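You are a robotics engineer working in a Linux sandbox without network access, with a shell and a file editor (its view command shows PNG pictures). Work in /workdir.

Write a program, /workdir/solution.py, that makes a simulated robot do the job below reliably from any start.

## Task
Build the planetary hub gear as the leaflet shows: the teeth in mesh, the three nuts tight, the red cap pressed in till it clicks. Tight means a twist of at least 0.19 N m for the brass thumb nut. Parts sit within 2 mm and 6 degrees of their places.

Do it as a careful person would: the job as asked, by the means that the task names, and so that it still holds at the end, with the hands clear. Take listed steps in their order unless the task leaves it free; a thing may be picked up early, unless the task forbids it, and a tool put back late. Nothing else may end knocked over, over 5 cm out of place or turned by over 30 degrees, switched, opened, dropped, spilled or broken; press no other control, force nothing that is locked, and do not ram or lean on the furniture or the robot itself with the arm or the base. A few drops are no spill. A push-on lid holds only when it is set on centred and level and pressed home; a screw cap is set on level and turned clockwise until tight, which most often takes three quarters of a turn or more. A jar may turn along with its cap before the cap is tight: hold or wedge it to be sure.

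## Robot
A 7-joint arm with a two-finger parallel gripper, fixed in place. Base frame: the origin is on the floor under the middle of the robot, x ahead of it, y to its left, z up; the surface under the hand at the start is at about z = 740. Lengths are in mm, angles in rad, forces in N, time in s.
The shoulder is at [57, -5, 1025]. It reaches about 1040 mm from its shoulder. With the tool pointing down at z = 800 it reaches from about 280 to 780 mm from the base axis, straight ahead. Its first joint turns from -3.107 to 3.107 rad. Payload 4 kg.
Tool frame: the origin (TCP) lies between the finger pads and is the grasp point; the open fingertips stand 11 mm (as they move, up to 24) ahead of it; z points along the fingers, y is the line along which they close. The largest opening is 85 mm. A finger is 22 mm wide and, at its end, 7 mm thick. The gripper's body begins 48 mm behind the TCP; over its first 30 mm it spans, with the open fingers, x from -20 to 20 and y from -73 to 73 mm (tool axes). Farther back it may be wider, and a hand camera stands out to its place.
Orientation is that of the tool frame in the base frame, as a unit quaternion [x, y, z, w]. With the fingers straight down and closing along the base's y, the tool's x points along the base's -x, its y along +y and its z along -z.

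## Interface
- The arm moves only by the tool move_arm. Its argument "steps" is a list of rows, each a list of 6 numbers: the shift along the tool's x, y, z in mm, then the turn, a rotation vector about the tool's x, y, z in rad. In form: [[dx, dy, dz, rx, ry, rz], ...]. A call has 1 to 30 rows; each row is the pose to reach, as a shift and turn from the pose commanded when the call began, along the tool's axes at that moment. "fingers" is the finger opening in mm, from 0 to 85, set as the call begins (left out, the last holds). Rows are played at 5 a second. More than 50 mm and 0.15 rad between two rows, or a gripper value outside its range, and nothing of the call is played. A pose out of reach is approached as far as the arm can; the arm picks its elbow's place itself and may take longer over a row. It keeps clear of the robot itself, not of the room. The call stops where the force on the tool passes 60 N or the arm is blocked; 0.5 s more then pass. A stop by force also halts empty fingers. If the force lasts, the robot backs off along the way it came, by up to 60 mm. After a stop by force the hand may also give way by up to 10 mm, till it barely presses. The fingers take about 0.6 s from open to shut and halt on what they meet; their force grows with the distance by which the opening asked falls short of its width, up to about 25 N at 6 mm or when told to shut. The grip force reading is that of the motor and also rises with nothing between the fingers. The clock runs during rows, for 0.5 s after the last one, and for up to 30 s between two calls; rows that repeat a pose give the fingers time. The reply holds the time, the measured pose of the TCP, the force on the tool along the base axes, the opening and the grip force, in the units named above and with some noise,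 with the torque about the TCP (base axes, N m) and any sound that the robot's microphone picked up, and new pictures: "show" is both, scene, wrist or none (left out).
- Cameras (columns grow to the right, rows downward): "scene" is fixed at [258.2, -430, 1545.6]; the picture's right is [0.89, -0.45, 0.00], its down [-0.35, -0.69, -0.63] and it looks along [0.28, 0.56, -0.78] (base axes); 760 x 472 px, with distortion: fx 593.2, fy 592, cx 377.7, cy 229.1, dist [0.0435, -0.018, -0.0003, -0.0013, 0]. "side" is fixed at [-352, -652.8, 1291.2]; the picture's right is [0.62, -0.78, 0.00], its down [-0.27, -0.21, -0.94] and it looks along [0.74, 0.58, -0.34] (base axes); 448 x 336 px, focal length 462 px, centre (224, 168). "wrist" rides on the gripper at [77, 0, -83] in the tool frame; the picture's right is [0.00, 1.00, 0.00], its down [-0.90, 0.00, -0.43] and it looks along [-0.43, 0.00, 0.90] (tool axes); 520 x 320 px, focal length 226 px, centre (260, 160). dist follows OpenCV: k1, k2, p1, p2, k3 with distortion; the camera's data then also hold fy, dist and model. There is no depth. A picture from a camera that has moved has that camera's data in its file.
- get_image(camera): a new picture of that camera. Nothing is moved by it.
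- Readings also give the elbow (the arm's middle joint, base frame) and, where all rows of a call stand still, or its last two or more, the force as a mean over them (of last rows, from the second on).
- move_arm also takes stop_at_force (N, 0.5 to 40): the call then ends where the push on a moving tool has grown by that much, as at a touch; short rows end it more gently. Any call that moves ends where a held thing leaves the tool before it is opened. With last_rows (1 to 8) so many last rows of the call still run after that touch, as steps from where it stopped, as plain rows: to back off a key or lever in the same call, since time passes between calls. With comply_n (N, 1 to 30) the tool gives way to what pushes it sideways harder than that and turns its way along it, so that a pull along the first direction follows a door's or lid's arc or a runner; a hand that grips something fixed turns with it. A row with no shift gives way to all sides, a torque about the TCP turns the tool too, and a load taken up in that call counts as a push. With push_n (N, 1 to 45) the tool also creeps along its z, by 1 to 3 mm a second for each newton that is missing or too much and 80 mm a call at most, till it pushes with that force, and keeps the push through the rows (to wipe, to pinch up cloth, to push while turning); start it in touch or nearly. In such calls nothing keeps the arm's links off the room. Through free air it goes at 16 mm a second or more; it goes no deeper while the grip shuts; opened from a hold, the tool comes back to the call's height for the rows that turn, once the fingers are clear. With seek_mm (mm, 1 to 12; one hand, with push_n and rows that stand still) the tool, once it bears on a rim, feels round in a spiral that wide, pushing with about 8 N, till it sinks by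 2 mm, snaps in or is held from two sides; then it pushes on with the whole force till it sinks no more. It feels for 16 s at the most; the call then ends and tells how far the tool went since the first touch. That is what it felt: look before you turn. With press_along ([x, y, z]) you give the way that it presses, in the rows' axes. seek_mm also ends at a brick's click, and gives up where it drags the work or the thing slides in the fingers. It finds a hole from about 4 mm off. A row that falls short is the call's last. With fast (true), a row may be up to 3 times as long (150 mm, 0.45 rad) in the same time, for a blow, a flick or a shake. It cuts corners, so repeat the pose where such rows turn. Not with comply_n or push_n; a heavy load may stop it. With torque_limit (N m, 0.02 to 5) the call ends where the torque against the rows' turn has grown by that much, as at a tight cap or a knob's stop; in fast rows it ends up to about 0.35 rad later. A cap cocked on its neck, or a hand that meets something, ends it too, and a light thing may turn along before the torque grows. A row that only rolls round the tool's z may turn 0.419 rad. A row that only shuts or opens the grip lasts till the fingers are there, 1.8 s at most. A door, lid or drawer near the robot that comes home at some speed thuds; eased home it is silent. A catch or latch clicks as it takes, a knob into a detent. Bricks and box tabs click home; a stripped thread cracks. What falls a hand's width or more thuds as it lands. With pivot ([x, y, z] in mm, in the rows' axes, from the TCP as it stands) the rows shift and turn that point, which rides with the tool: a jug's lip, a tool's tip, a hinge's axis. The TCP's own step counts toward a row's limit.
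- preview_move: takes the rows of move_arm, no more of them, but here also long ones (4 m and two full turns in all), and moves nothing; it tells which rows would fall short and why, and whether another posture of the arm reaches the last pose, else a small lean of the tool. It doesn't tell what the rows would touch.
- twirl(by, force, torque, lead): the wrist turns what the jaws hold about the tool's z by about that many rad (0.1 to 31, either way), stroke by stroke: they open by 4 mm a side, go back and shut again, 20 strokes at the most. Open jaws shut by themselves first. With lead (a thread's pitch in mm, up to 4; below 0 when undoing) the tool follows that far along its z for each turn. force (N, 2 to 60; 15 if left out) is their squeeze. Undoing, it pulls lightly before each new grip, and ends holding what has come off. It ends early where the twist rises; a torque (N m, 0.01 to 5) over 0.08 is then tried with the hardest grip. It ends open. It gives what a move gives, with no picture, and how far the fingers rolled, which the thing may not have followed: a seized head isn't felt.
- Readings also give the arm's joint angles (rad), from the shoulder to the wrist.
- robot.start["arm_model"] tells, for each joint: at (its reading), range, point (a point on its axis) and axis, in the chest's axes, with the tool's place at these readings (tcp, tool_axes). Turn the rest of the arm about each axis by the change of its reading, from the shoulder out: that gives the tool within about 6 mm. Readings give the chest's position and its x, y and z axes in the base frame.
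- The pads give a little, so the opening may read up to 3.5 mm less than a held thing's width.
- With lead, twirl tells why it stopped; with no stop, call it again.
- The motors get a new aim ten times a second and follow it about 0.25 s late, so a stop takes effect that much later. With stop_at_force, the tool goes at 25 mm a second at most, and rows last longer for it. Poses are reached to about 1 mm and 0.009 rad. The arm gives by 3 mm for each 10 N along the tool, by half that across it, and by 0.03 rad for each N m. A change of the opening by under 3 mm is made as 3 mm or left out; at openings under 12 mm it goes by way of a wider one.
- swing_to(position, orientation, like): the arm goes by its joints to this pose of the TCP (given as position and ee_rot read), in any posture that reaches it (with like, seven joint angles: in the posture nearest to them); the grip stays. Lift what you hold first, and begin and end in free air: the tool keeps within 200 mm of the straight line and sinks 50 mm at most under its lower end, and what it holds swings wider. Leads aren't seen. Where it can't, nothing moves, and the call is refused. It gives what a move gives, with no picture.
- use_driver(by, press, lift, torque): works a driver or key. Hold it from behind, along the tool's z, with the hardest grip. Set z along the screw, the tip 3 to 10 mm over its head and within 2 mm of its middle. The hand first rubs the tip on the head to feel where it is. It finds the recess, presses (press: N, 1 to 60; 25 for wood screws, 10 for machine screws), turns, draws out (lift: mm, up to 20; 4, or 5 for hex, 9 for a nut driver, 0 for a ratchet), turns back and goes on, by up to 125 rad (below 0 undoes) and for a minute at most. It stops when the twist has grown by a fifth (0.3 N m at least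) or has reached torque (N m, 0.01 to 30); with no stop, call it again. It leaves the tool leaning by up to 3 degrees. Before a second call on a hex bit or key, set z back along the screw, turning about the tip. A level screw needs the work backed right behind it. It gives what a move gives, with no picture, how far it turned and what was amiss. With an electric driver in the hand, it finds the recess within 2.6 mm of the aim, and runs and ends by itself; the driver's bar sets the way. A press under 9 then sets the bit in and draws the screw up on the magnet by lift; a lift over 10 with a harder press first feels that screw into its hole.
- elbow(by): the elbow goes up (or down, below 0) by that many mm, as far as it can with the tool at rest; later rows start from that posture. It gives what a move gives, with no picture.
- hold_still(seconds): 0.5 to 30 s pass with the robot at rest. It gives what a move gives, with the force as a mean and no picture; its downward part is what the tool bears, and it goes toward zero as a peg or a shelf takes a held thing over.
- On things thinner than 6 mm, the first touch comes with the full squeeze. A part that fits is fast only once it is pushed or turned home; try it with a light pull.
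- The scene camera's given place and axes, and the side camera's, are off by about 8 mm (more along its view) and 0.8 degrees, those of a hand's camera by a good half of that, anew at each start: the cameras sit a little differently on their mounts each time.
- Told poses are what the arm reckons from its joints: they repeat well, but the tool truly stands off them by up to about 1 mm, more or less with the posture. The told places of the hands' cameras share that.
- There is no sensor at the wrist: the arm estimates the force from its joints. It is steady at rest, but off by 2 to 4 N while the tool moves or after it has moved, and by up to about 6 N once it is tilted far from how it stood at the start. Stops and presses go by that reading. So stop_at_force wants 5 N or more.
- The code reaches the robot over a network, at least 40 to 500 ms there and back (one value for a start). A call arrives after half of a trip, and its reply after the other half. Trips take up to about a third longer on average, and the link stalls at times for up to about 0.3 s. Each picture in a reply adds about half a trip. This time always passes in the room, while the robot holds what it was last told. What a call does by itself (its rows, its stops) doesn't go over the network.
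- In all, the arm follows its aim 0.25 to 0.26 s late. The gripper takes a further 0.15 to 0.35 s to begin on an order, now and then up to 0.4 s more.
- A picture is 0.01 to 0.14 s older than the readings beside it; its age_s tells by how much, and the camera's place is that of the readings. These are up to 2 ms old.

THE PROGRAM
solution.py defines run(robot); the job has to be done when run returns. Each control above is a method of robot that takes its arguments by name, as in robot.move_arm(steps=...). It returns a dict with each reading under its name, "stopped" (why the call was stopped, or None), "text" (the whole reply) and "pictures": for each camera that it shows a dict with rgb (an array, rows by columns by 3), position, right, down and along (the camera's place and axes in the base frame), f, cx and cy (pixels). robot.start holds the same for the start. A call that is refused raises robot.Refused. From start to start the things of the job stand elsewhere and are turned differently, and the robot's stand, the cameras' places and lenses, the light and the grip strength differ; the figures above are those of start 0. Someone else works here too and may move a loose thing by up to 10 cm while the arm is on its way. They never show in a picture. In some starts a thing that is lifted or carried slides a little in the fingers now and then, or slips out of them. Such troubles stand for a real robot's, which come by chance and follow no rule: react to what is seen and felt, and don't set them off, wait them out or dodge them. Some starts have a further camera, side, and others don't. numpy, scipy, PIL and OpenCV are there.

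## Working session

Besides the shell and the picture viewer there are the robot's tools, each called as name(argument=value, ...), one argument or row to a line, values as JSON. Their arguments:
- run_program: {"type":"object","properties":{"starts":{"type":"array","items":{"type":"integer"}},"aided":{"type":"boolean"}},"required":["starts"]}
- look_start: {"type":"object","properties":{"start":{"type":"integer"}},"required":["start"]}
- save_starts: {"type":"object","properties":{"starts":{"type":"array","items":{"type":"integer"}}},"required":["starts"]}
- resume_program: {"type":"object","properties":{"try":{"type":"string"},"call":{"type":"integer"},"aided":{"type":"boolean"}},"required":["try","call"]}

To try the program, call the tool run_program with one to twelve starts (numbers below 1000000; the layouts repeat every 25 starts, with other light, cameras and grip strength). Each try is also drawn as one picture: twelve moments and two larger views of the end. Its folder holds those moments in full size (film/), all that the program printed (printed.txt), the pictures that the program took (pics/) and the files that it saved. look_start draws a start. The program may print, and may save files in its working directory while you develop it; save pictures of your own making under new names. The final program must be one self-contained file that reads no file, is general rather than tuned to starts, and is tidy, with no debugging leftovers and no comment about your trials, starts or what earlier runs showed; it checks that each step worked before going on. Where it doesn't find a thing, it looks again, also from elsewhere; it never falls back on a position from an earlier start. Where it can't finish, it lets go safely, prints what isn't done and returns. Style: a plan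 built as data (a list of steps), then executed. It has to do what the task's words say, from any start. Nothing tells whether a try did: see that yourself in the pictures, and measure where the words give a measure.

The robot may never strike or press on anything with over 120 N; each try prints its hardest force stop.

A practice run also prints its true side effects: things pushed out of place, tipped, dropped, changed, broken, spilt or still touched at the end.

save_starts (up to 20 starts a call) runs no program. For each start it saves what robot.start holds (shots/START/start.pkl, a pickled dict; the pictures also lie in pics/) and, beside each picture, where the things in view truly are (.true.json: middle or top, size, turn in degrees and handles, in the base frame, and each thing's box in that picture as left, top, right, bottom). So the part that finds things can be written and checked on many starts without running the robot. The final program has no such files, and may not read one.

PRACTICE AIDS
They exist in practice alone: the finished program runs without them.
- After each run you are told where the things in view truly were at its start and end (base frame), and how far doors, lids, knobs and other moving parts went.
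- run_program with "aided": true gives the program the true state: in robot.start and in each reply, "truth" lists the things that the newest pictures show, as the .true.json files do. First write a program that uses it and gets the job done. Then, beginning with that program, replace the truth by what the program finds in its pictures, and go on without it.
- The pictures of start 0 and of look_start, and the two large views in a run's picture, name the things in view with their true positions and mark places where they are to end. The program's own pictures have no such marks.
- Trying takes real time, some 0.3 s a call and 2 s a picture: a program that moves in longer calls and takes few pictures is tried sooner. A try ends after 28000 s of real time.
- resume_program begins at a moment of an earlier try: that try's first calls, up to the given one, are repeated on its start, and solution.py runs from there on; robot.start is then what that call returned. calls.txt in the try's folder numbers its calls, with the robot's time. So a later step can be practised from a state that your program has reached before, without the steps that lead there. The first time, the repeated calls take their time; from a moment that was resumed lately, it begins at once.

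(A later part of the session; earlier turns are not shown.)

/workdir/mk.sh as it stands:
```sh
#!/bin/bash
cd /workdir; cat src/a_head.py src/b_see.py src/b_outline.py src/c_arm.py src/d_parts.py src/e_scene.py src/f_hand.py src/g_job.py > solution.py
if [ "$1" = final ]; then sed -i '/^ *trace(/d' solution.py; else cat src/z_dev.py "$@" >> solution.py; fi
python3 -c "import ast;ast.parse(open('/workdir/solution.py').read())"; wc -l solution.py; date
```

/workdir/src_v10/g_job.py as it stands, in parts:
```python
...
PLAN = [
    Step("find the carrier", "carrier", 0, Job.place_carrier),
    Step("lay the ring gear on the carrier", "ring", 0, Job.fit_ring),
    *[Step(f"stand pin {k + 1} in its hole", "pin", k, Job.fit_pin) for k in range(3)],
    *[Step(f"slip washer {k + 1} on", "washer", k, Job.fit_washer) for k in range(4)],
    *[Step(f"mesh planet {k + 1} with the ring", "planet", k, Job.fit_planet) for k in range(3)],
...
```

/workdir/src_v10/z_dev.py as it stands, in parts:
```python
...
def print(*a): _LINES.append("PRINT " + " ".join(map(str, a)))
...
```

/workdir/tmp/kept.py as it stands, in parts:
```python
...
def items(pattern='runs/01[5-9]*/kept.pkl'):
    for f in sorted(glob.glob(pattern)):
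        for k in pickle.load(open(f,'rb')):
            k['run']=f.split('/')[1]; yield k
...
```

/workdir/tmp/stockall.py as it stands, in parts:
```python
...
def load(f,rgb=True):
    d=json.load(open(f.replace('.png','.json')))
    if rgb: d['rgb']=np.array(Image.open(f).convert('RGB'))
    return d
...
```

View /tmp/m422.png

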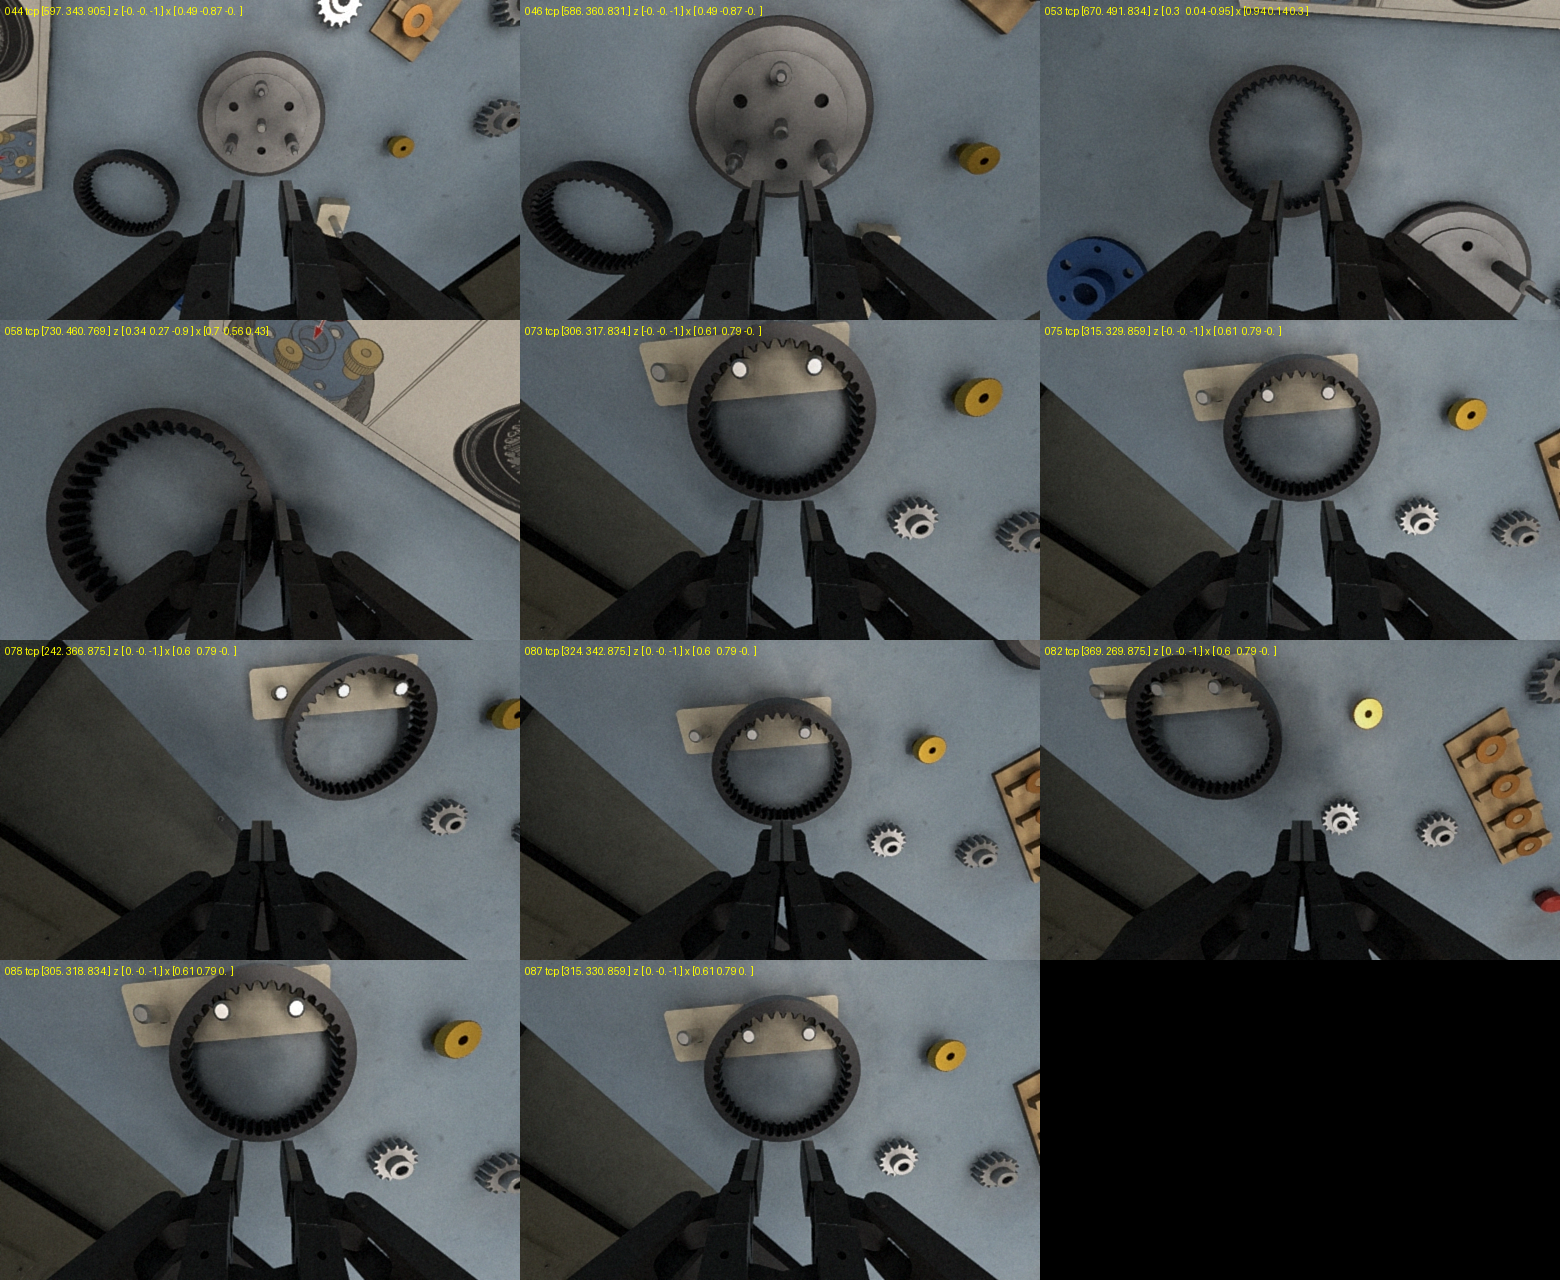

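View /tmp/m418.png

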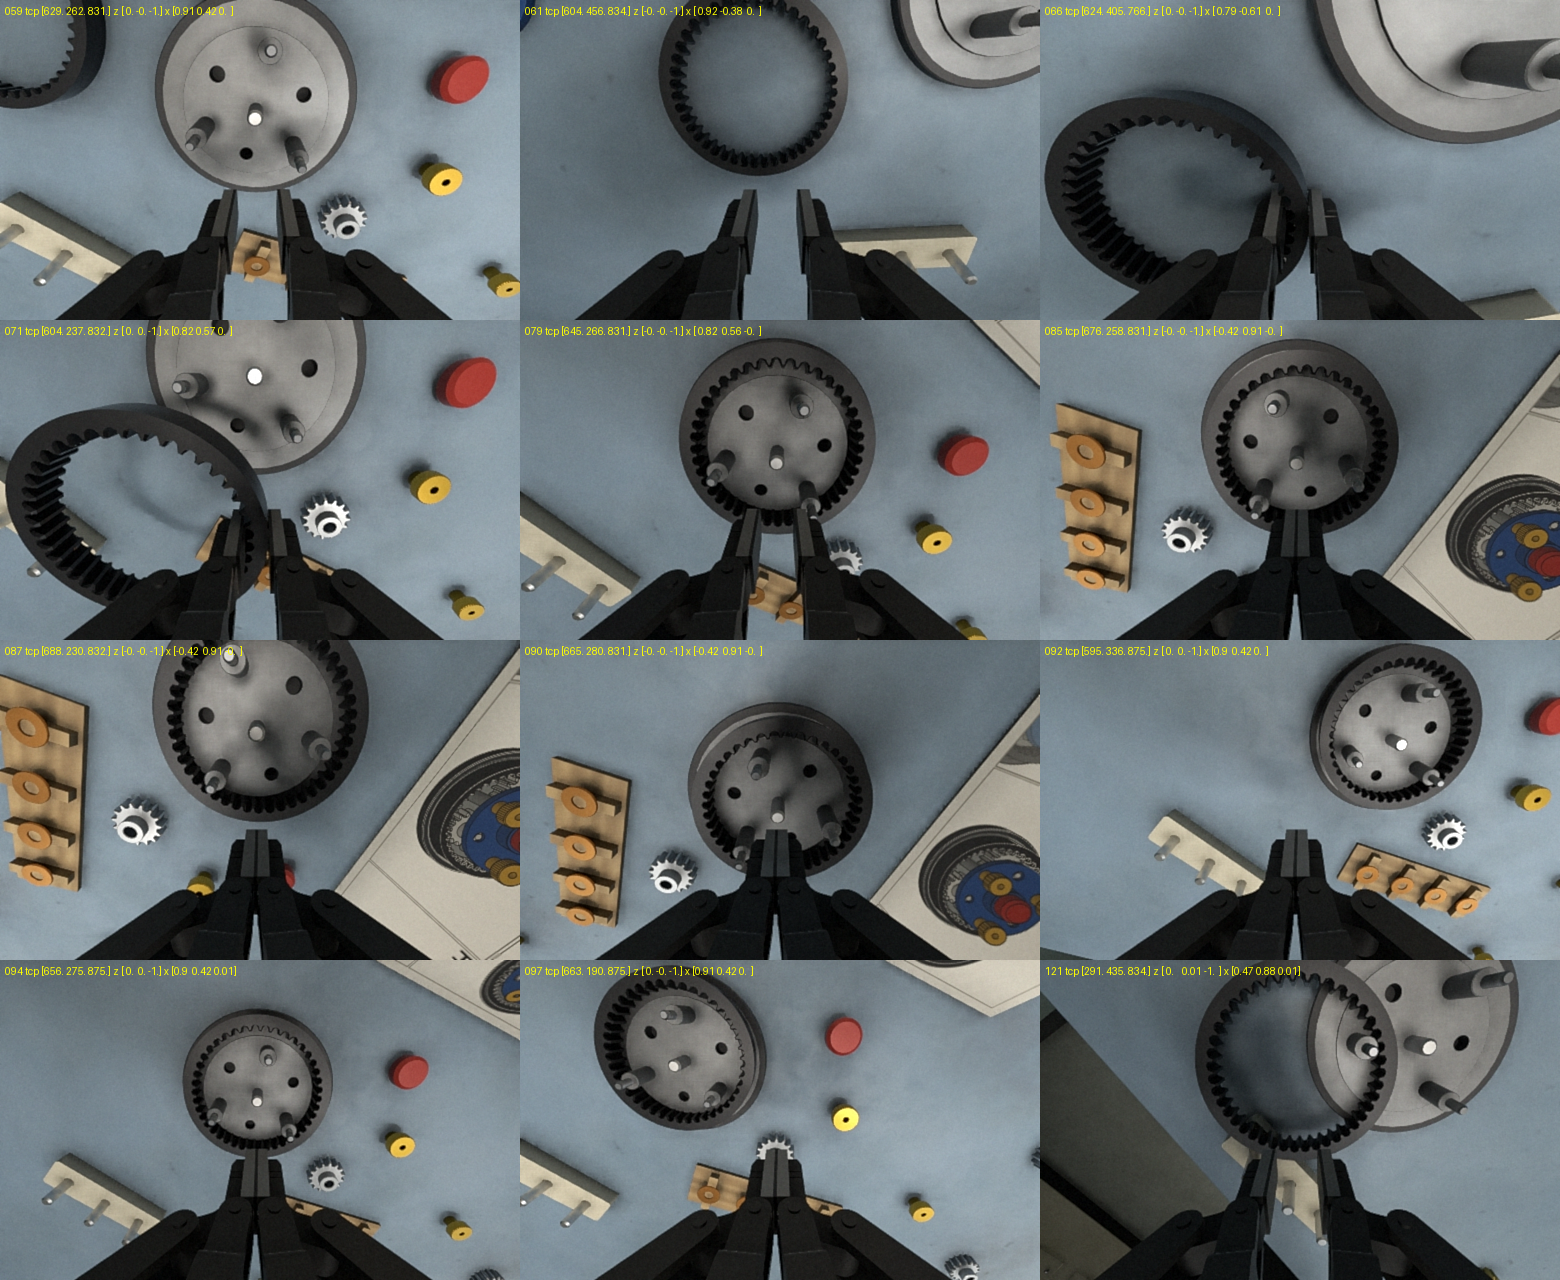

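```bash
cd /workdir; cat > /tmp/ringonly.py <<'E'
PLAN[:] = PLAN[:2]
ATTEMPTS = 3
E
./mk.sh /tmp/ringonly.py; grep -n "trace(" src/*.py | grep -v z_dev | cut -c1-220; ls *.py | head -50
```

```text
2037 solution.py
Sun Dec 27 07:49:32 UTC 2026
src/c_arm.py:161:            trace("reaim", (self.place - end.place).round(1), round(norm(self.axes - end.axes(), None), 3), self.reply["contact_force"])
src/c_arm.py:187:        trace("seek", self.place, self.reply["contact_force"], self.reply["text"].split("chest axes")[-1][60:])
src/e_scene.py:125:        trace("stock", *[f"{t.name}{t.score:.1f}@{t.xy[0]:.0f},{t.xy[1]:.0f}" for t in self.things])
src/e_scene.py:151:        trace("strays", *[f"{s:.2f}@{x:.0f},{y:.0f}" for (x, y), s in zip(CELLS[peaks], share[peaks])])
src/f_hand.py:162:        trace("touched", round(self.arm.place[2] - tip_length(gap) - self.floor - height, 2))
src/f_hand.py:195:            trace("measure", thing.name, pose.round(2), (pose[:2] - thing.xy).round(1), round(share, 2), round(clear, 2))
src/f_hand.py:231:            trace("CHANGED", thing.name, round(score, 2), (middle - self.floor * UP).round(1), axis.round(2), _keep(self, thing, views, solids, middle, [b for _, b in earlier]))
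src/f_hand.py:238:            trace("LOCATE", thing.name, round(score, 2), near.round(), (middle - self.floor * UP).round(1), axis.round(2), _keep(self, thing, views, solids, middle))
src/f_hand.py:389:            trace("swivel", (arm.axes.T @ np.r_[swivelled[:2] - thing.xy, 0]).round(2), round(share, 2))
src/f_hand.py:392:        trace("grip", thing.name, middle.round(2), arm.gap, arm.reply["gripper_force"], arm.reply["contact_force"], round(pose.yaw - bearing(thing.xy), 2), round(pose.lean, 2), round(grip.set_lean, 2))
src/f_hand.py:462:        trace("put down", self.held.thing.name, spot, round(self.arm.place[2] - pose.place[2], 1), round(yaw - bearing(spot), 2), round(pose.lean, 2), upright)
src/f_hand.py:490:            trace("SHUT ON BUILD", self.arm.gap)
src/g_job.py:70:        trace("calib", mount.round(3), carrier.round(3), round(floor, 2), round(misfit, 3), np.ptp(poses, 0).round(2))
src/g_job.py:98:            trace("carrier", (pose - self.carrier).round(3), round(share, 2))
src/g_job.py:116:        trace("refound", pose.round(2), round(share, 2))
src/g_job.py:144:        trace("dragged", shift.round(1), (arm.place - grip.place).round(1), arm.reply["contact_force"], arm.gap)
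src/g_job.py:150:        trace("carrier at", self.carrier.round(2))
src/g_job.py:185:            trace("lowered", self.held.thing.name, round(height - seat, 2), (arm.place - home.place)[:2].round(2), arm.reply["contact_force"])
src/g_job.py:203:            trace("seat", name, index, (pose[:2] - seat).round(2), round(share, 2), round(kind.phase(view, pose, base)[1], 2))
src/g_job.py:301:        trace("ringphase", np.degrees(phase).round(2))
src/g_job.py:315:        trace("sunphase", np.degrees(tooth).round(1), np.degrees(wrap(np.array(teeth) - tooth, np.pi / 6)).round(1), np.sqrt(weights).round(2))
src/g_job.py:350:        trace("coverturn", (pose - expected).round(3), round(share, 2))
src/g_job.py:387:            trace("pull", caught, round(arm.place[2] - resting, 2), arm.reply["contact_force"])
src/g_job.py:400:        trace("nutslack", round(slack, 2))
src/g_job.py:416:            trace("stroke", stopped, round(first - arm.pose.yaw, 2), arm.gap, arm.reply["gripper_force"], arm.reply["ft_torque"][2], arm.reply["contact_force"])
src/g_job.py:446:            trace("press", force, round(arm.place[2] - self.floor - 24.1, 2), arm.sounds)
src/g_job.py:507:            trace("STEP", step.text)
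src/g_job.py:512:            trace("TROUBLE", trouble)
src/g_job.py:519:    trace("JOB", job, steps_left)
solution.py
solution_final_v10.py
solution_final_v8.py
solution_final_v9.py
```

run_program(
  starts=[418,422,414,404],
  aided=true,
)

```text
start 418: the program ran to its end; ended at 145 s after 72 calls; force stops 0; side effects: none; picture: runs/038_start418/film.png
truly, at the start (base frame, mm): planet carrier middle [690.0, 292.0, 768.0], turned 98.0 degrees; black ring gear middle [657.0, 450.0, 749.0], turned -90.0 degrees; planet pin middle [484.0, 428.0, 766.0], turned -109.0 degrees; planet gear middle [535.0, -158.0, 752.0], turned 60.0 degrees; planet pin middle [469.0, 386.0, 766.0], turned -109.0 degrees; planet gear middle [605.0, 170.0, 752.0], turned 91.0 degrees; planet pin middle [455.0, 345.0, 766.0], turned -109.0 degrees; planet gear middle [727.0, -113.0, 752.0], turned -140.0 degrees; bronze thrust washer middle [525.0, 218.0, 756.0], turned -86.0 degrees; bronze thrust washer middle [528.0, 172.0, 756.0], turned -86.0 degrees; bronze thrust washer middle [531.0, 126.0, 756.0], turned -86.0 degrees; bronze thrust washer middle [534.0, 80.0, 756.0], turned -86.0 degrees; sun gear middle [382.0, 137.0, 752.0], turned 166.0 degrees; blue carrier cover middle [799.0, 584.0, 749.0], turned 98.0 degrees; brass thumb nut middle [457.0, -21.0, 751.0], turned -18.0 degrees; brass thumb nut middle [606.0, -20.0, 751.0], turned -175.0 degrees
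truly, at the end (base frame, mm): planet carrier middle [664.0, 280.0, 768.0], turned 101.0 degrees; black ring gear middle [665.0, 280.0, 761.0], turned -9.0 degrees; planet pin middle [484.0, 428.0, 766.0], turned -109.0 degrees; planet gear middle [535.0, -158.0, 752.0], turned 60.0 degrees; planet pin middle [469.0, 386.0, 766.0], turned -109.0 degrees; planet gear middle [605.0, 170.0, 752.0], turned 91.0 degrees; planet pin middle [455.0, 345.0, 766.0], turned -109.0 degrees; planet gear middle [727.0, -113.0, 752.0], turned -140.0 degrees; bronze thrust washer middle [525.0, 218.0, 756.0], turned -86.0 degrees; bronze thrust washer middle [528.0, 172.0, 756.0], turned -86.0 degrees; bronze thrust washer middle [531.0, 126.0, 756.0], turned -86.0 degrees; bronze thrust washer middle [534.0, 80.0, 756.0], turned -86.0 degrees; sun gear middle [382.0, 137.0, 752.0], turned 166.0 degrees; blue carrier cover middle [799.0, 584.0, 749.0], turned 98.0 degrees; brass thumb nut middle [457.0, -21.0, 751.0], turned -18.0 degrees; brass thumb nut middle [606.0, -20.0, 751.0], turned -175.0 degrees
['[46] STEP lay the ring gear on the carrier t 89.8 cpu 3.6'] 0 troubles PRINT The hub gear is built.

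start 422: the program ran to its end; ended at 225 s after 103 calls; force stops 0; side effects: none; picture: runs/038_start422/film.png
truly, at the start (base frame, mm): planet carrier middle [600.0, 337.0, 768.0], turned -90.0 degrees; black ring gear middle [700.0, 508.0, 749.0], turned -80.0 degrees; planet pin middle [416.0, 482.0, 766.0], turned -65.0 degrees; planet gear middle [374.0, 205.0, 752.0], turned -33.0 degrees; planet pin middle [435.0, 442.0, 766.0], turned -65.0 degrees; planet gear middle [594.0, 208.0, 752.0], turned -15.0 degrees; planet pin middle [454.0, 403.0, 766.0], turned -65.0 degrees; planet gear middle [452.0, 125.0, 752.0], turned -108.0 degrees; bronze thrust washer middle [525.0, 186.0, 756.0], turned -90.0 degrees; bronze thrust washer middle [525.0, 140.0, 756.0], turned -90.0 degrees; bronze thrust washer middle [525.0, 94.0, 756.0], turned -90.0 degrees; bronze thrust washer middle [525.0, 48.0, 756.0], turned -90.0 degrees; sun gear middle [888.0, 17.0, 752.0], turned 26.0 degrees; blue carrier cover middle [540.0, 668.0, 749.0], turned -30.0 degrees; brass thumb nut middle [663.0, -17.0, 751.0], turned -23.0 degrees; brass thumb nut middle [449.0, 283.0, 751.0], turned -132.0 degrees
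truly, at the end (base frame, mm): planet carrier middle [600.0, 337.0, 768.0], turned -90.0 degrees; black ring gear middle [601.0, 337.0, 761.0], turned -35.0 degrees; planet pin middle [267.0, 328.0, 766.0], turned -47.0 degrees; planet gear middle [374.0, 205.0, 752.0], turned -33.0 degrees; planet pin middle [296.0, 293.0, 766.0], turned -48.0 degrees; planet gear middle [594.0, 208.0, 752.0], turned -15.0 degrees; planet pin middle [323.0, 259.0, 766.0], turned -51.0 degrees; planet gear middle [452.0, 125.0, 752.0], turned -108.0 degrees; bronze thrust washer middle [525.0, 186.0, 756.0], turned -90.0 degrees; bronze thrust washer middle [525.0, 140.0, 756.0], turned -90.0 degrees; bronze thrust washer middle [525.0, 94.0, 756.0], turned -90.0 degrees; bronze thrust washer middle [525.0, 48.0, 756.0], turned -90.0 degrees; sun gear middle [888.0, 17.0, 752.0], turned 26.0 degrees; blue carrier cover middle [540.0, 668.0, 749.0], turned -30.0 degrees; brass thumb nut middle [663.0, -17.0, 751.0], turned -23.0 degrees; brass thumb nut middle [449.0, 283.0, 751.0], turned -132.0 degrees
['[38] STEP lay the ring gear on the carrier t 82.8 cpu 3.6'] 0 troubles PRINT The hub gear is built.

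start 414: the program ran to its end; ended at 123 s after 64 calls; force stops 0; side effects: none; picture: runs/038_start414/film.png
truly, at the start (base frame, mm): planet carrier middle [474.0, 314.0, 768.0], turned -77.0 degrees; black ring gear middle [698.0, 385.0, 749.0], turned 110.0 degrees; planet pin middle [464.0, 565.0, 766.0], turned -66.0 degrees; planet gear middle [453.0, 159.0, 752.0], turned -28.0 degrees; planet pin middle [482.0, 524.0, 766.0], turned -66.0 degrees; planet gear middle [670.0, 117.0, 752.0], turned 139.0 degrees; planet pin middle [500.0, 484.0, 766.0], turned -66.0 degrees; planet gear middle [599.0, 107.0, 752.0], turned -107.0 degrees; bronze thrust washer middle [525.0, 186.0, 756.0], turned -90.0 degrees; bronze thrust washer middle [525.0, 140.0, 756.0], turned -90.0 degrees; bronze thrust washer middle [525.0, 94.0, 756.0], turned -90.0 degrees; bronze thrust washer middle [525.0, 48.0, 756.0], turned -90.0 degrees; sun gear middle [788.0, -64.0, 752.0], turned -13.0 degrees; blue carrier cover middle [652.0, 574.0, 749.0], turned 153.0 degrees; brass thumb nut middle [713.0, -18.0, 751.0], turned -24.0 degrees; brass thumb nut middle [558.0, -43.0, 751.0], turned 146.0 degrees
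truly, at the end (base frame, mm): planet carrier middle [474.0, 314.0, 768.0], turned -77.0 degrees; black ring gear middle [474.0, 315.0, 761.0], turned 140.0 degrees; planet pin middle [464.0, 565.0, 766.0], turned -66.0 degrees; planet gear middle [453.0, 159.0, 752.0], turned -28.0 degrees; planet pin middle [482.0, 524.0, 766.0], turned -66.0 degrees; planet gear middle [670.0, 117.0, 752.0], turned 139.0 degrees; planet pin middle [500.0, 484.0, 766.0], turned -66.0 degrees; planet gear middle [599.0, 107.0, 752.0], turned -107.0 degrees; bronze thrust washer middle [525.0, 186.0, 756.0], turned -90.0 degrees; bronze thrust washer middle [525.0, 140.0, 756.0], turned -90.0 degrees; bronze thrust washer middle [525.0, 94.0, 756.0], turned -90.0 degrees; bronze thrust washer middle [525.0, 48.0, 756.0], turned -90.0 degrees; sun gear middle [788.0, -64.0, 752.0], turned -13.0 degrees; blue carrier cover middle [652.0, 574.0, 749.0], turned 153.0 degrees; brass thumb nut middle [713.0, -18.0, 751.0], turned -24.0 degrees; brass thumb nut middle [558.0, -43.0, 751.0], turned 146.0 degrees
['[38] STEP lay the ring gear on the carrier t 68.5 cpu 3.7'] 0 troubles PRINT The hub gear is built.

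start 404: the program ran to its end; ended at 268 s after 133 calls; force stops 0; side effects: none; picture: runs/038_start404/film.png
truly, at the start (base frame, mm): planet carrier middle [602.0, 274.0, 768.0], turned -88.0 degrees; black ring gear middle [645.0, 515.0, 749.0], turned 91.0 degrees; planet pin middle [489.0, 507.0, 766.0], turned -61.0 degrees; planet gear middle [334.0, 81.0, 752.0], turned -107.0 degrees; planet pin middle [511.0, 468.0, 766.0], turned -61.0 degrees; planet gear middle [631.0, 401.0, 752.0], turned -179.0 degrees; planet pin middle [532.0, 430.0, 766.0], turned -61.0 degrees; planet gear middle [755.0, 0.0, 752.0], turned 126.0 degrees; bronze thrust washer middle [520.0, 156.0, 756.0], turned -84.0 degrees; bronze thrust washer middle [525.0, 110.0, 756.0], turned -84.0 degrees; bronze thrust washer middle [529.0, 65.0, 756.0], turned -84.0 degrees; bronze thrust washer middle [533.0, 19.0, 756.0], turned -84.0 degrees; sun gear middle [607.0, 13.0, 752.0], turned 59.0 degrees; blue carrier cover middle [703.0, 678.0, 749.0], turned -160.0 degrees; brass thumb nut middle [715.0, -71.0, 751.0], turned -41.0 degrees; brass thumb nut middle [452.0, 23.0, 751.0], turned -10.0 degrees
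truly, at the end (base frame, mm): planet carrier middle [594.0, 279.0, 768.0], turned -85.0 degrees; black ring gear middle [594.0, 279.0, 761.0], turned 21.0 degrees; planet pin middle [459.0, 531.0, 766.0], turned -177.0 degrees; planet gear middle [334.0, 81.0, 752.0], turned -107.0 degrees; planet pin middle [415.0, 529.0, 766.0], turned -177.0 degrees; planet gear middle [631.0, 401.0, 752.0], turned -179.0 degrees; planet pin middle [370.0, 526.0, 766.0], turned 172.0 degrees; planet gear middle [755.0, 0.0, 752.0], turned 126.0 degrees; bronze thrust washer middle [520.0, 156.0, 756.0], turned -84.0 degrees; bronze thrust washer middle [525.0, 110.0, 756.0], turned -84.0 degrees; bronze thrust washer middle [529.0, 65.0, 756.0], turned -84.0 degrees; bronze thrust washer middle [533.0, 19.0, 756.0], turned -84.0 degrees; sun gear middle [607.0, 13.0, 752.0], turned 59.0 degrees; blue carrier cover middle [703.0, 678.0, 749.0], turned -160.0 degrees; brass thumb nut middle [715.0, -71.0, 751.0], turned -41.0 degrees; brass thumb nut middle [452.0, 23.0, 751.0], turned -10.0 degrees
['[38] STEP lay the ring gear on the carrier t 66.8 cpu 3.4'] 0 troubles PRINT The hub gear is built.
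```

```bash
cd /workdir; cat runs/038_start422/trace.txt | cut -c1-220; cat > /tmp/ringonly.py <<'E'
ATTEMPTS = 3
_perform = perform
def perform(job, step):
    if step.part == "pin": return False
    return _perform(job, step)
E
./mk.sh /tmp/ringonly.py; cat > /tmp/showlog.py <<'E'
import pickle,sys,numpy as np
from scipy.spatial.transform import Rotation as R
np.set_printoptions(suppress=True,linewidth=200,precision=2)
L=pickle.load(open(sys.argv[1]+'/log.pkl','rb')); a,b=int(sys.argv[2]),int(sys.argv[3]); n=0
for k,kw,rep in L:
    if k=='trace':
        if a<=n<=b: print('      ',kw[:200])
        continue
    n+=1
    if a<=n<=b:
        A=R.from_quat(rep['ee_rot']).as_matrix()
        tr=[(np.array(t['centre']).round(0).tolist(),t.get('tilt')) for t in rep.get('truth',[]) if 'ring' in t['name']] if kw.get('show') else ''
        print(n,k[:5],{x:(y[0] if x=='steps' else y) for x,y in kw.items() if x not in('like','orientation','position')},np.round(rep['position'],1),'z',A[:,2].round(2),'F',rep['contact_force'],'T',rep['ft_torque'],'g',rep['finger_gap'],(rep['stopped'] or '')[:40],tr, ('J',np.round(rep['joint angles'],2)) if len(sys.argv)>4 else '')
E
```

```text
[0] STEP find the carrier t 0.0 cpu 0.4
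[21] stock carrier2.2@600,339
[38] touched 0.1
[38] calib [-0.911  2.984 -5.598 -0.001 -0.002 -0.005] [600.472 336.511   0.001] 740.1 0.082 [4.   5.   0.03]
[38] stock ring2.2@697,494
[38] STEP lay the ring gear on the carrier t 82.8 cpu 3.6
[40] measure ring [699.97 507.95  -0.05] [ 3.3 13.5] 0.99 0.88
[44] swivel [1.07 0.66 0.52] 0.9
[44] grip ring [ -1.51 -55.09  20.07] 12.9 21.3 [0.6, 0.2, 0.2] 0.0 0.45 0.45
[49] put down ring [330. 350.] 8.6 0.0 0.45 True
[56] measure ring [323.87 350.     0.05] [-6.1 -0. ] 0.36 0.17
[58] measure ring [323.46 349.36  -0.07] [-6.5 -0.6] 0.32 0.16
[64] LOCATE ring 1.31 [330. 350.] [329.9 350.1  15.5] [ 0.04 -0.08  1.  ] ([330.0, 350.0, 20.0], 10, -67.0)
[66] measure ring [323.64 349.69   0.06] [-6.2 -0.5] 0.36 0.17
[68] measure ring [325.71 351.08  -0.  ] [-4.1  0.9] 0.25 0.12
[71] grip ring [  0.07 -55.33  15.7 ] 12.9 20.4 [0.2, 0.1, 4.1] 0.0 0.0 0.0
[75] put down ring [290. 550.] -0.8 0.0 0.0 True
[79] measure ring [290.17 547.91   0.  ] [ 0.2 -2.1] 0.99 0.88
[83] swivel [-2.69 -0.1   0.  ] 0.74
[83] grip ring [ -2.95 -55.6   15.91] 11.5 21.2 [1.9, 1.2, 0.7] -0.0 0.0 0.0
[87] carrier [-0.07   0.078 -0.   ] 0.93
[89] lowered ring 1.52 [0.31 0.05] [2.0, 0.5, 2.4]
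[93] carrier [ 0.13   0.057 -0.001] 0.85
[93] seat ring 0 [0.33 0.44] 0.55 0.91
[95] touched -0.6
[97] touched -0.3
[99] touched -0.5
PRINT The hub gear is built.
2040 solution.py
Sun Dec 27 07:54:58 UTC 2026
```

run_program(
  starts=[418,422,414,404],
)

```text
start 418: the program ran to its end; ended at 248 s after 123 calls; force stops 0; side effects: none; picture: runs/039_start418/film.png
truly, at the start (base frame, mm): planet carrier middle [690.0, 292.0, 768.0], turned 98.0 degrees; black ring gear middle [657.0, 450.0, 749.0], turned -90.0 degrees; planet pin middle [484.0, 428.0, 766.0], turned -109.0 degrees; planet gear middle [535.0, -158.0, 752.0], turned 60.0 degrees; planet pin middle [469.0, 386.0, 766.0], turned -109.0 degrees; planet gear middle [605.0, 170.0, 752.0], turned 91.0 degrees; planet pin middle [455.0, 345.0, 766.0], turned -109.0 degrees; planet gear middle [727.0, -113.0, 752.0], turned -140.0 degrees; bronze thrust washer middle [525.0, 218.0, 756.0], turned -86.0 degrees; bronze thrust washer middle [528.0, 172.0, 756.0], turned -86.0 degrees; bronze thrust washer middle [531.0, 126.0, 756.0], turned -86.0 degrees; bronze thrust washer middle [534.0, 80.0, 756.0], turned -86.0 degrees; sun gear middle [382.0, 137.0, 752.0], turned 166.0 degrees; blue carrier cover middle [799.0, 584.0, 749.0], turned 98.0 degrees; brass thumb nut middle [457.0, -21.0, 751.0], turned -18.0 degrees; brass thumb nut middle [606.0, -20.0, 751.0], turned -175.0 degrees
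truly, at the end (base frame, mm): planet carrier middle [665.0, 282.0, 768.0], turned 102.0 degrees; black ring gear middle [665.0, 282.0, 761.0], turned 27.0 degrees; planet pin middle [484.0, 428.0, 766.0], turned -109.0 degrees; planet gear middle [535.0, -158.0, 752.0], turned 60.0 degrees; planet pin middle [469.0, 386.0, 766.0], turned -109.0 degrees; planet gear middle [605.0, 170.0, 752.0], turned 91.0 degrees; planet pin middle [455.0, 345.0, 766.0], turned -109.0 degrees; planet gear middle [727.0, -113.0, 752.0], turned -140.0 degrees; bronze thrust washer middle [525.0, 218.0, 756.0], turned -86.0 degrees; bronze thrust washer middle [528.0, 172.0, 756.0], turned -86.0 degrees; bronze thrust washer middle [531.0, 126.0, 756.0], turned -86.0 degrees; bronze thrust washer middle [534.0, 80.0, 756.0], turned -86.0 degrees; sun gear middle [382.0, 137.0, 752.0], turned 166.0 degrees; blue carrier cover middle [799.0, 584.0, 749.0], turned 98.0 degrees; brass thumb nut middle [457.0, -21.0, 751.0], turned -18.0 degrees; brass thumb nut middle [606.0, -20.0, 751.0], turned -175.0 degrees
['[72] STEP lay the ring gear on the carrier t 149.2 cpu 6.5'] 1 troubles PRINT Not done: stand pin 1 in its hole; stand pin 2 in its hole; stand pin 3 in

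start 422: the program ran to its end; ended at 203 s after 106 calls; force stops 0; side effects: none; picture: runs/039_start422/film.png
truly, at the start (base frame, mm): planet carrier middle [600.0, 337.0, 768.0], turned -90.0 degrees; black ring gear middle [700.0, 508.0, 749.0], turned -80.0 degrees; planet pin middle [416.0, 482.0, 766.0], turned -65.0 degrees; planet gear middle [374.0, 205.0, 752.0], turned -33.0 degrees; planet pin middle [435.0, 442.0, 766.0], turned -65.0 degrees; planet gear middle [594.0, 208.0, 752.0], turned -15.0 degrees; planet pin middle [454.0, 403.0, 766.0], turned -65.0 degrees; planet gear middle [452.0, 125.0, 752.0], turned -108.0 degrees; bronze thrust washer middle [525.0, 186.0, 756.0], turned -90.0 degrees; bronze thrust washer middle [525.0, 140.0, 756.0], turned -90.0 degrees; bronze thrust washer middle [525.0, 94.0, 756.0], turned -90.0 degrees; bronze thrust washer middle [525.0, 48.0, 756.0], turned -90.0 degrees; sun gear middle [888.0, 17.0, 752.0], turned 26.0 degrees; blue carrier cover middle [540.0, 668.0, 749.0], turned -30.0 degrees; brass thumb nut middle [663.0, -17.0, 751.0], turned -23.0 degrees; brass thumb nut middle [449.0, 283.0, 751.0], turned -132.0 degrees
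truly, at the end (base frame, mm): planet carrier middle [600.0, 337.0, 768.0], turned -90.0 degrees; black ring gear middle [293.0, 558.0, 776.0], turned -50.0 degrees; planet pin middle [265.0, 520.0, 766.0], turned 31.0 degrees; planet gear middle [374.0, 205.0, 752.0], turned -33.0 degrees; planet pin middle [305.0, 534.0, 766.0], turned 20.0 degrees; planet gear middle [594.0, 208.0, 752.0], turned -15.0 degrees; planet pin middle [348.0, 547.0, 766.0], turned 32.0 degrees; planet gear middle [452.0, 125.0, 752.0], turned -108.0 degrees; bronze thrust washer middle [525.0, 186.0, 756.0], turned -90.0 degrees; bronze thrust washer middle [525.0, 140.0, 756.0], turned -90.0 degrees; bronze thrust washer middle [525.0, 94.0, 756.0], turned -90.0 degrees; bronze thrust washer middle [525.0, 48.0, 756.0], turned -90.0 degrees; sun gear middle [888.0, 17.0, 752.0], turned 26.0 degrees; blue carrier cover middle [540.0, 668.0, 749.0], turned -30.0 degrees; brass thumb nut middle [663.0, -17.0, 751.0], turned -23.0 degrees; brass thumb nut middle [449.0, 283.0, 751.0], turned -132.0 degrees
['[38] STEP lay the ring gear on the carrier t 82.8 cpu 5.9'] 3 troubles PRINT Not done: lay the ring gear on the carrier; stand pin 1 in its hole; stand

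start 414: the program ran to its end; ended at 130 s after 67 calls; force stops 0; side effects: none; picture: runs/039_start414/film.png
truly, at the start (base frame, mm): planet carrier middle [474.0, 314.0, 768.0], turned -77.0 degrees; black ring gear middle [698.0, 385.0, 749.0], turned 110.0 degrees; planet pin middle [464.0, 565.0, 766.0], turned -66.0 degrees; planet gear middle [453.0, 159.0, 752.0], turned -28.0 degrees; planet pin middle [482.0, 524.0, 766.0], turned -66.0 degrees; planet gear middle [670.0, 117.0, 752.0], turned 139.0 degrees; planet pin middle [500.0, 484.0, 766.0], turned -66.0 degrees; planet gear middle [599.0, 107.0, 752.0], turned -107.0 degrees; bronze thrust washer middle [525.0, 186.0, 756.0], turned -90.0 degrees; bronze thrust washer middle [525.0, 140.0, 756.0], turned -90.0 degrees; bronze thrust washer middle [525.0, 94.0, 756.0], turned -90.0 degrees; bronze thrust washer middle [525.0, 48.0, 756.0], turned -90.0 degrees; sun gear middle [788.0, -64.0, 752.0], turned -13.0 degrees; blue carrier cover middle [652.0, 574.0, 749.0], turned 153.0 degrees; brass thumb nut middle [713.0, -18.0, 751.0], turned -24.0 degrees; brass thumb nut middle [558.0, -43.0, 751.0], turned 146.0 degrees
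truly, at the end (base frame, mm): planet carrier middle [474.0, 314.0, 768.0], turned -77.0 degrees; black ring gear middle [474.0, 315.0, 761.0], turned 141.0 degrees; planet pin middle [464.0, 565.0, 766.0], turned -66.0 degrees; planet gear middle [453.0, 159.0, 752.0], turned -28.0 degrees; planet pin middle [482.0, 524.0, 766.0], turned -66.0 degrees; planet gear middle [670.0, 117.0, 752.0], turned 139.0 degrees; planet pin middle [500.0, 484.0, 766.0], turned -66.0 degrees; planet gear middle [599.0, 107.0, 752.0], turned -107.0 degrees; bronze thrust washer middle [525.0, 186.0, 756.0], turned -90.0 degrees; bronze thrust washer middle [525.0, 140.0, 756.0], turned -90.0 degrees; bronze thrust washer middle [525.0, 94.0, 756.0], turned -90.0 degrees; bronze thrust washer middle [525.0, 48.0, 756.0], turned -90.0 degrees; sun gear middle [788.0, -64.0, 752.0], turned -13.0 degrees; blue carrier cover middle [652.0, 574.0, 749.0], turned 153.0 degrees; brass thumb nut middle [713.0, -18.0, 751.0], turned -24.0 degrees; brass thumb nut middle [558.0, -43.0, 751.0], turned 146.0 degrees
['[38] STEP lay the ring gear on the carrier t 68.7 cpu 6.5'] 0 troubles PRINT Not done: stand pin 1 in its hole; stand pin 2 in its hole; stand pin 3 in

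start 404: the program ran to its end; ended at 142 s after 75 calls; force stops 0; side effects: none; picture: runs/039_start404/film.png
truly, at the start (base frame, mm): planet carrier middle [602.0, 274.0, 768.0], turned -88.0 degrees; black ring gear middle [645.0, 515.0, 749.0], turned 91.0 degrees; planet pin middle [489.0, 507.0, 766.0], turned -61.0 degrees; planet gear middle [334.0, 81.0, 752.0], turned -107.0 degrees; planet pin middle [511.0, 468.0, 766.0], turned -61.0 degrees; planet gear middle [631.0, 401.0, 752.0], turned -179.0 degrees; planet pin middle [532.0, 430.0, 766.0], turned -61.0 degrees; planet gear middle [755.0, 0.0, 752.0], turned 126.0 degrees; bronze thrust washer middle [520.0, 156.0, 756.0], turned -84.0 degrees; bronze thrust washer middle [525.0, 110.0, 756.0], turned -84.0 degrees; bronze thrust washer middle [529.0, 65.0, 756.0], turned -84.0 degrees; bronze thrust washer middle [533.0, 19.0, 756.0], turned -84.0 degrees; sun gear middle [607.0, 13.0, 752.0], turned 59.0 degrees; blue carrier cover middle [703.0, 678.0, 749.0], turned -160.0 degrees; brass thumb nut middle [715.0, -71.0, 751.0], turned -41.0 degrees; brass thumb nut middle [452.0, 23.0, 751.0], turned -10.0 degrees
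truly, at the end (base frame, mm): planet carrier middle [602.0, 274.0, 768.0], turned -88.0 degrees; black ring gear middle [602.0, 274.0, 761.0], turned 27.0 degrees; planet pin middle [489.0, 507.0, 766.0], turned -61.0 degrees; planet gear middle [334.0, 81.0, 752.0], turned -107.0 degrees; planet pin middle [511.0, 468.0, 766.0], turned -61.0 degrees; planet gear middle [631.0, 401.0, 752.0], turned -179.0 degrees; planet pin middle [532.0, 430.0, 766.0], turned -61.0 degrees; planet gear middle [755.0, 0.0, 752.0], turned 126.0 degrees; bronze thrust washer middle [520.0, 156.0, 756.0], turned -84.0 degrees; bronze thrust washer middle [525.0, 110.0, 756.0], turned -84.0 degrees; bronze thrust washer middle [529.0, 65.0, 756.0], turned -84.0 degrees; bronze thrust washer middle [533.0, 19.0, 756.0], turned -84.0 degrees; sun gear middle [607.0, 13.0, 752.0], turned 59.0 degrees; blue carrier cover middle [703.0, 678.0, 749.0], turned -160.0 degrees; brass thumb nut middle [715.0, -71.0, 751.0], turned -41.0 degrees; brass thumb nut middle [452.0, 23.0, 751.0], turned -10.0 degrees
['[38] STEP lay the ring gear on the carrier t 66.9 cpu 5.7'] 0 troubles PRINT Not done: stand pin 1 in its hole; stand pin 2 in its hole; stand pin 3 in
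```

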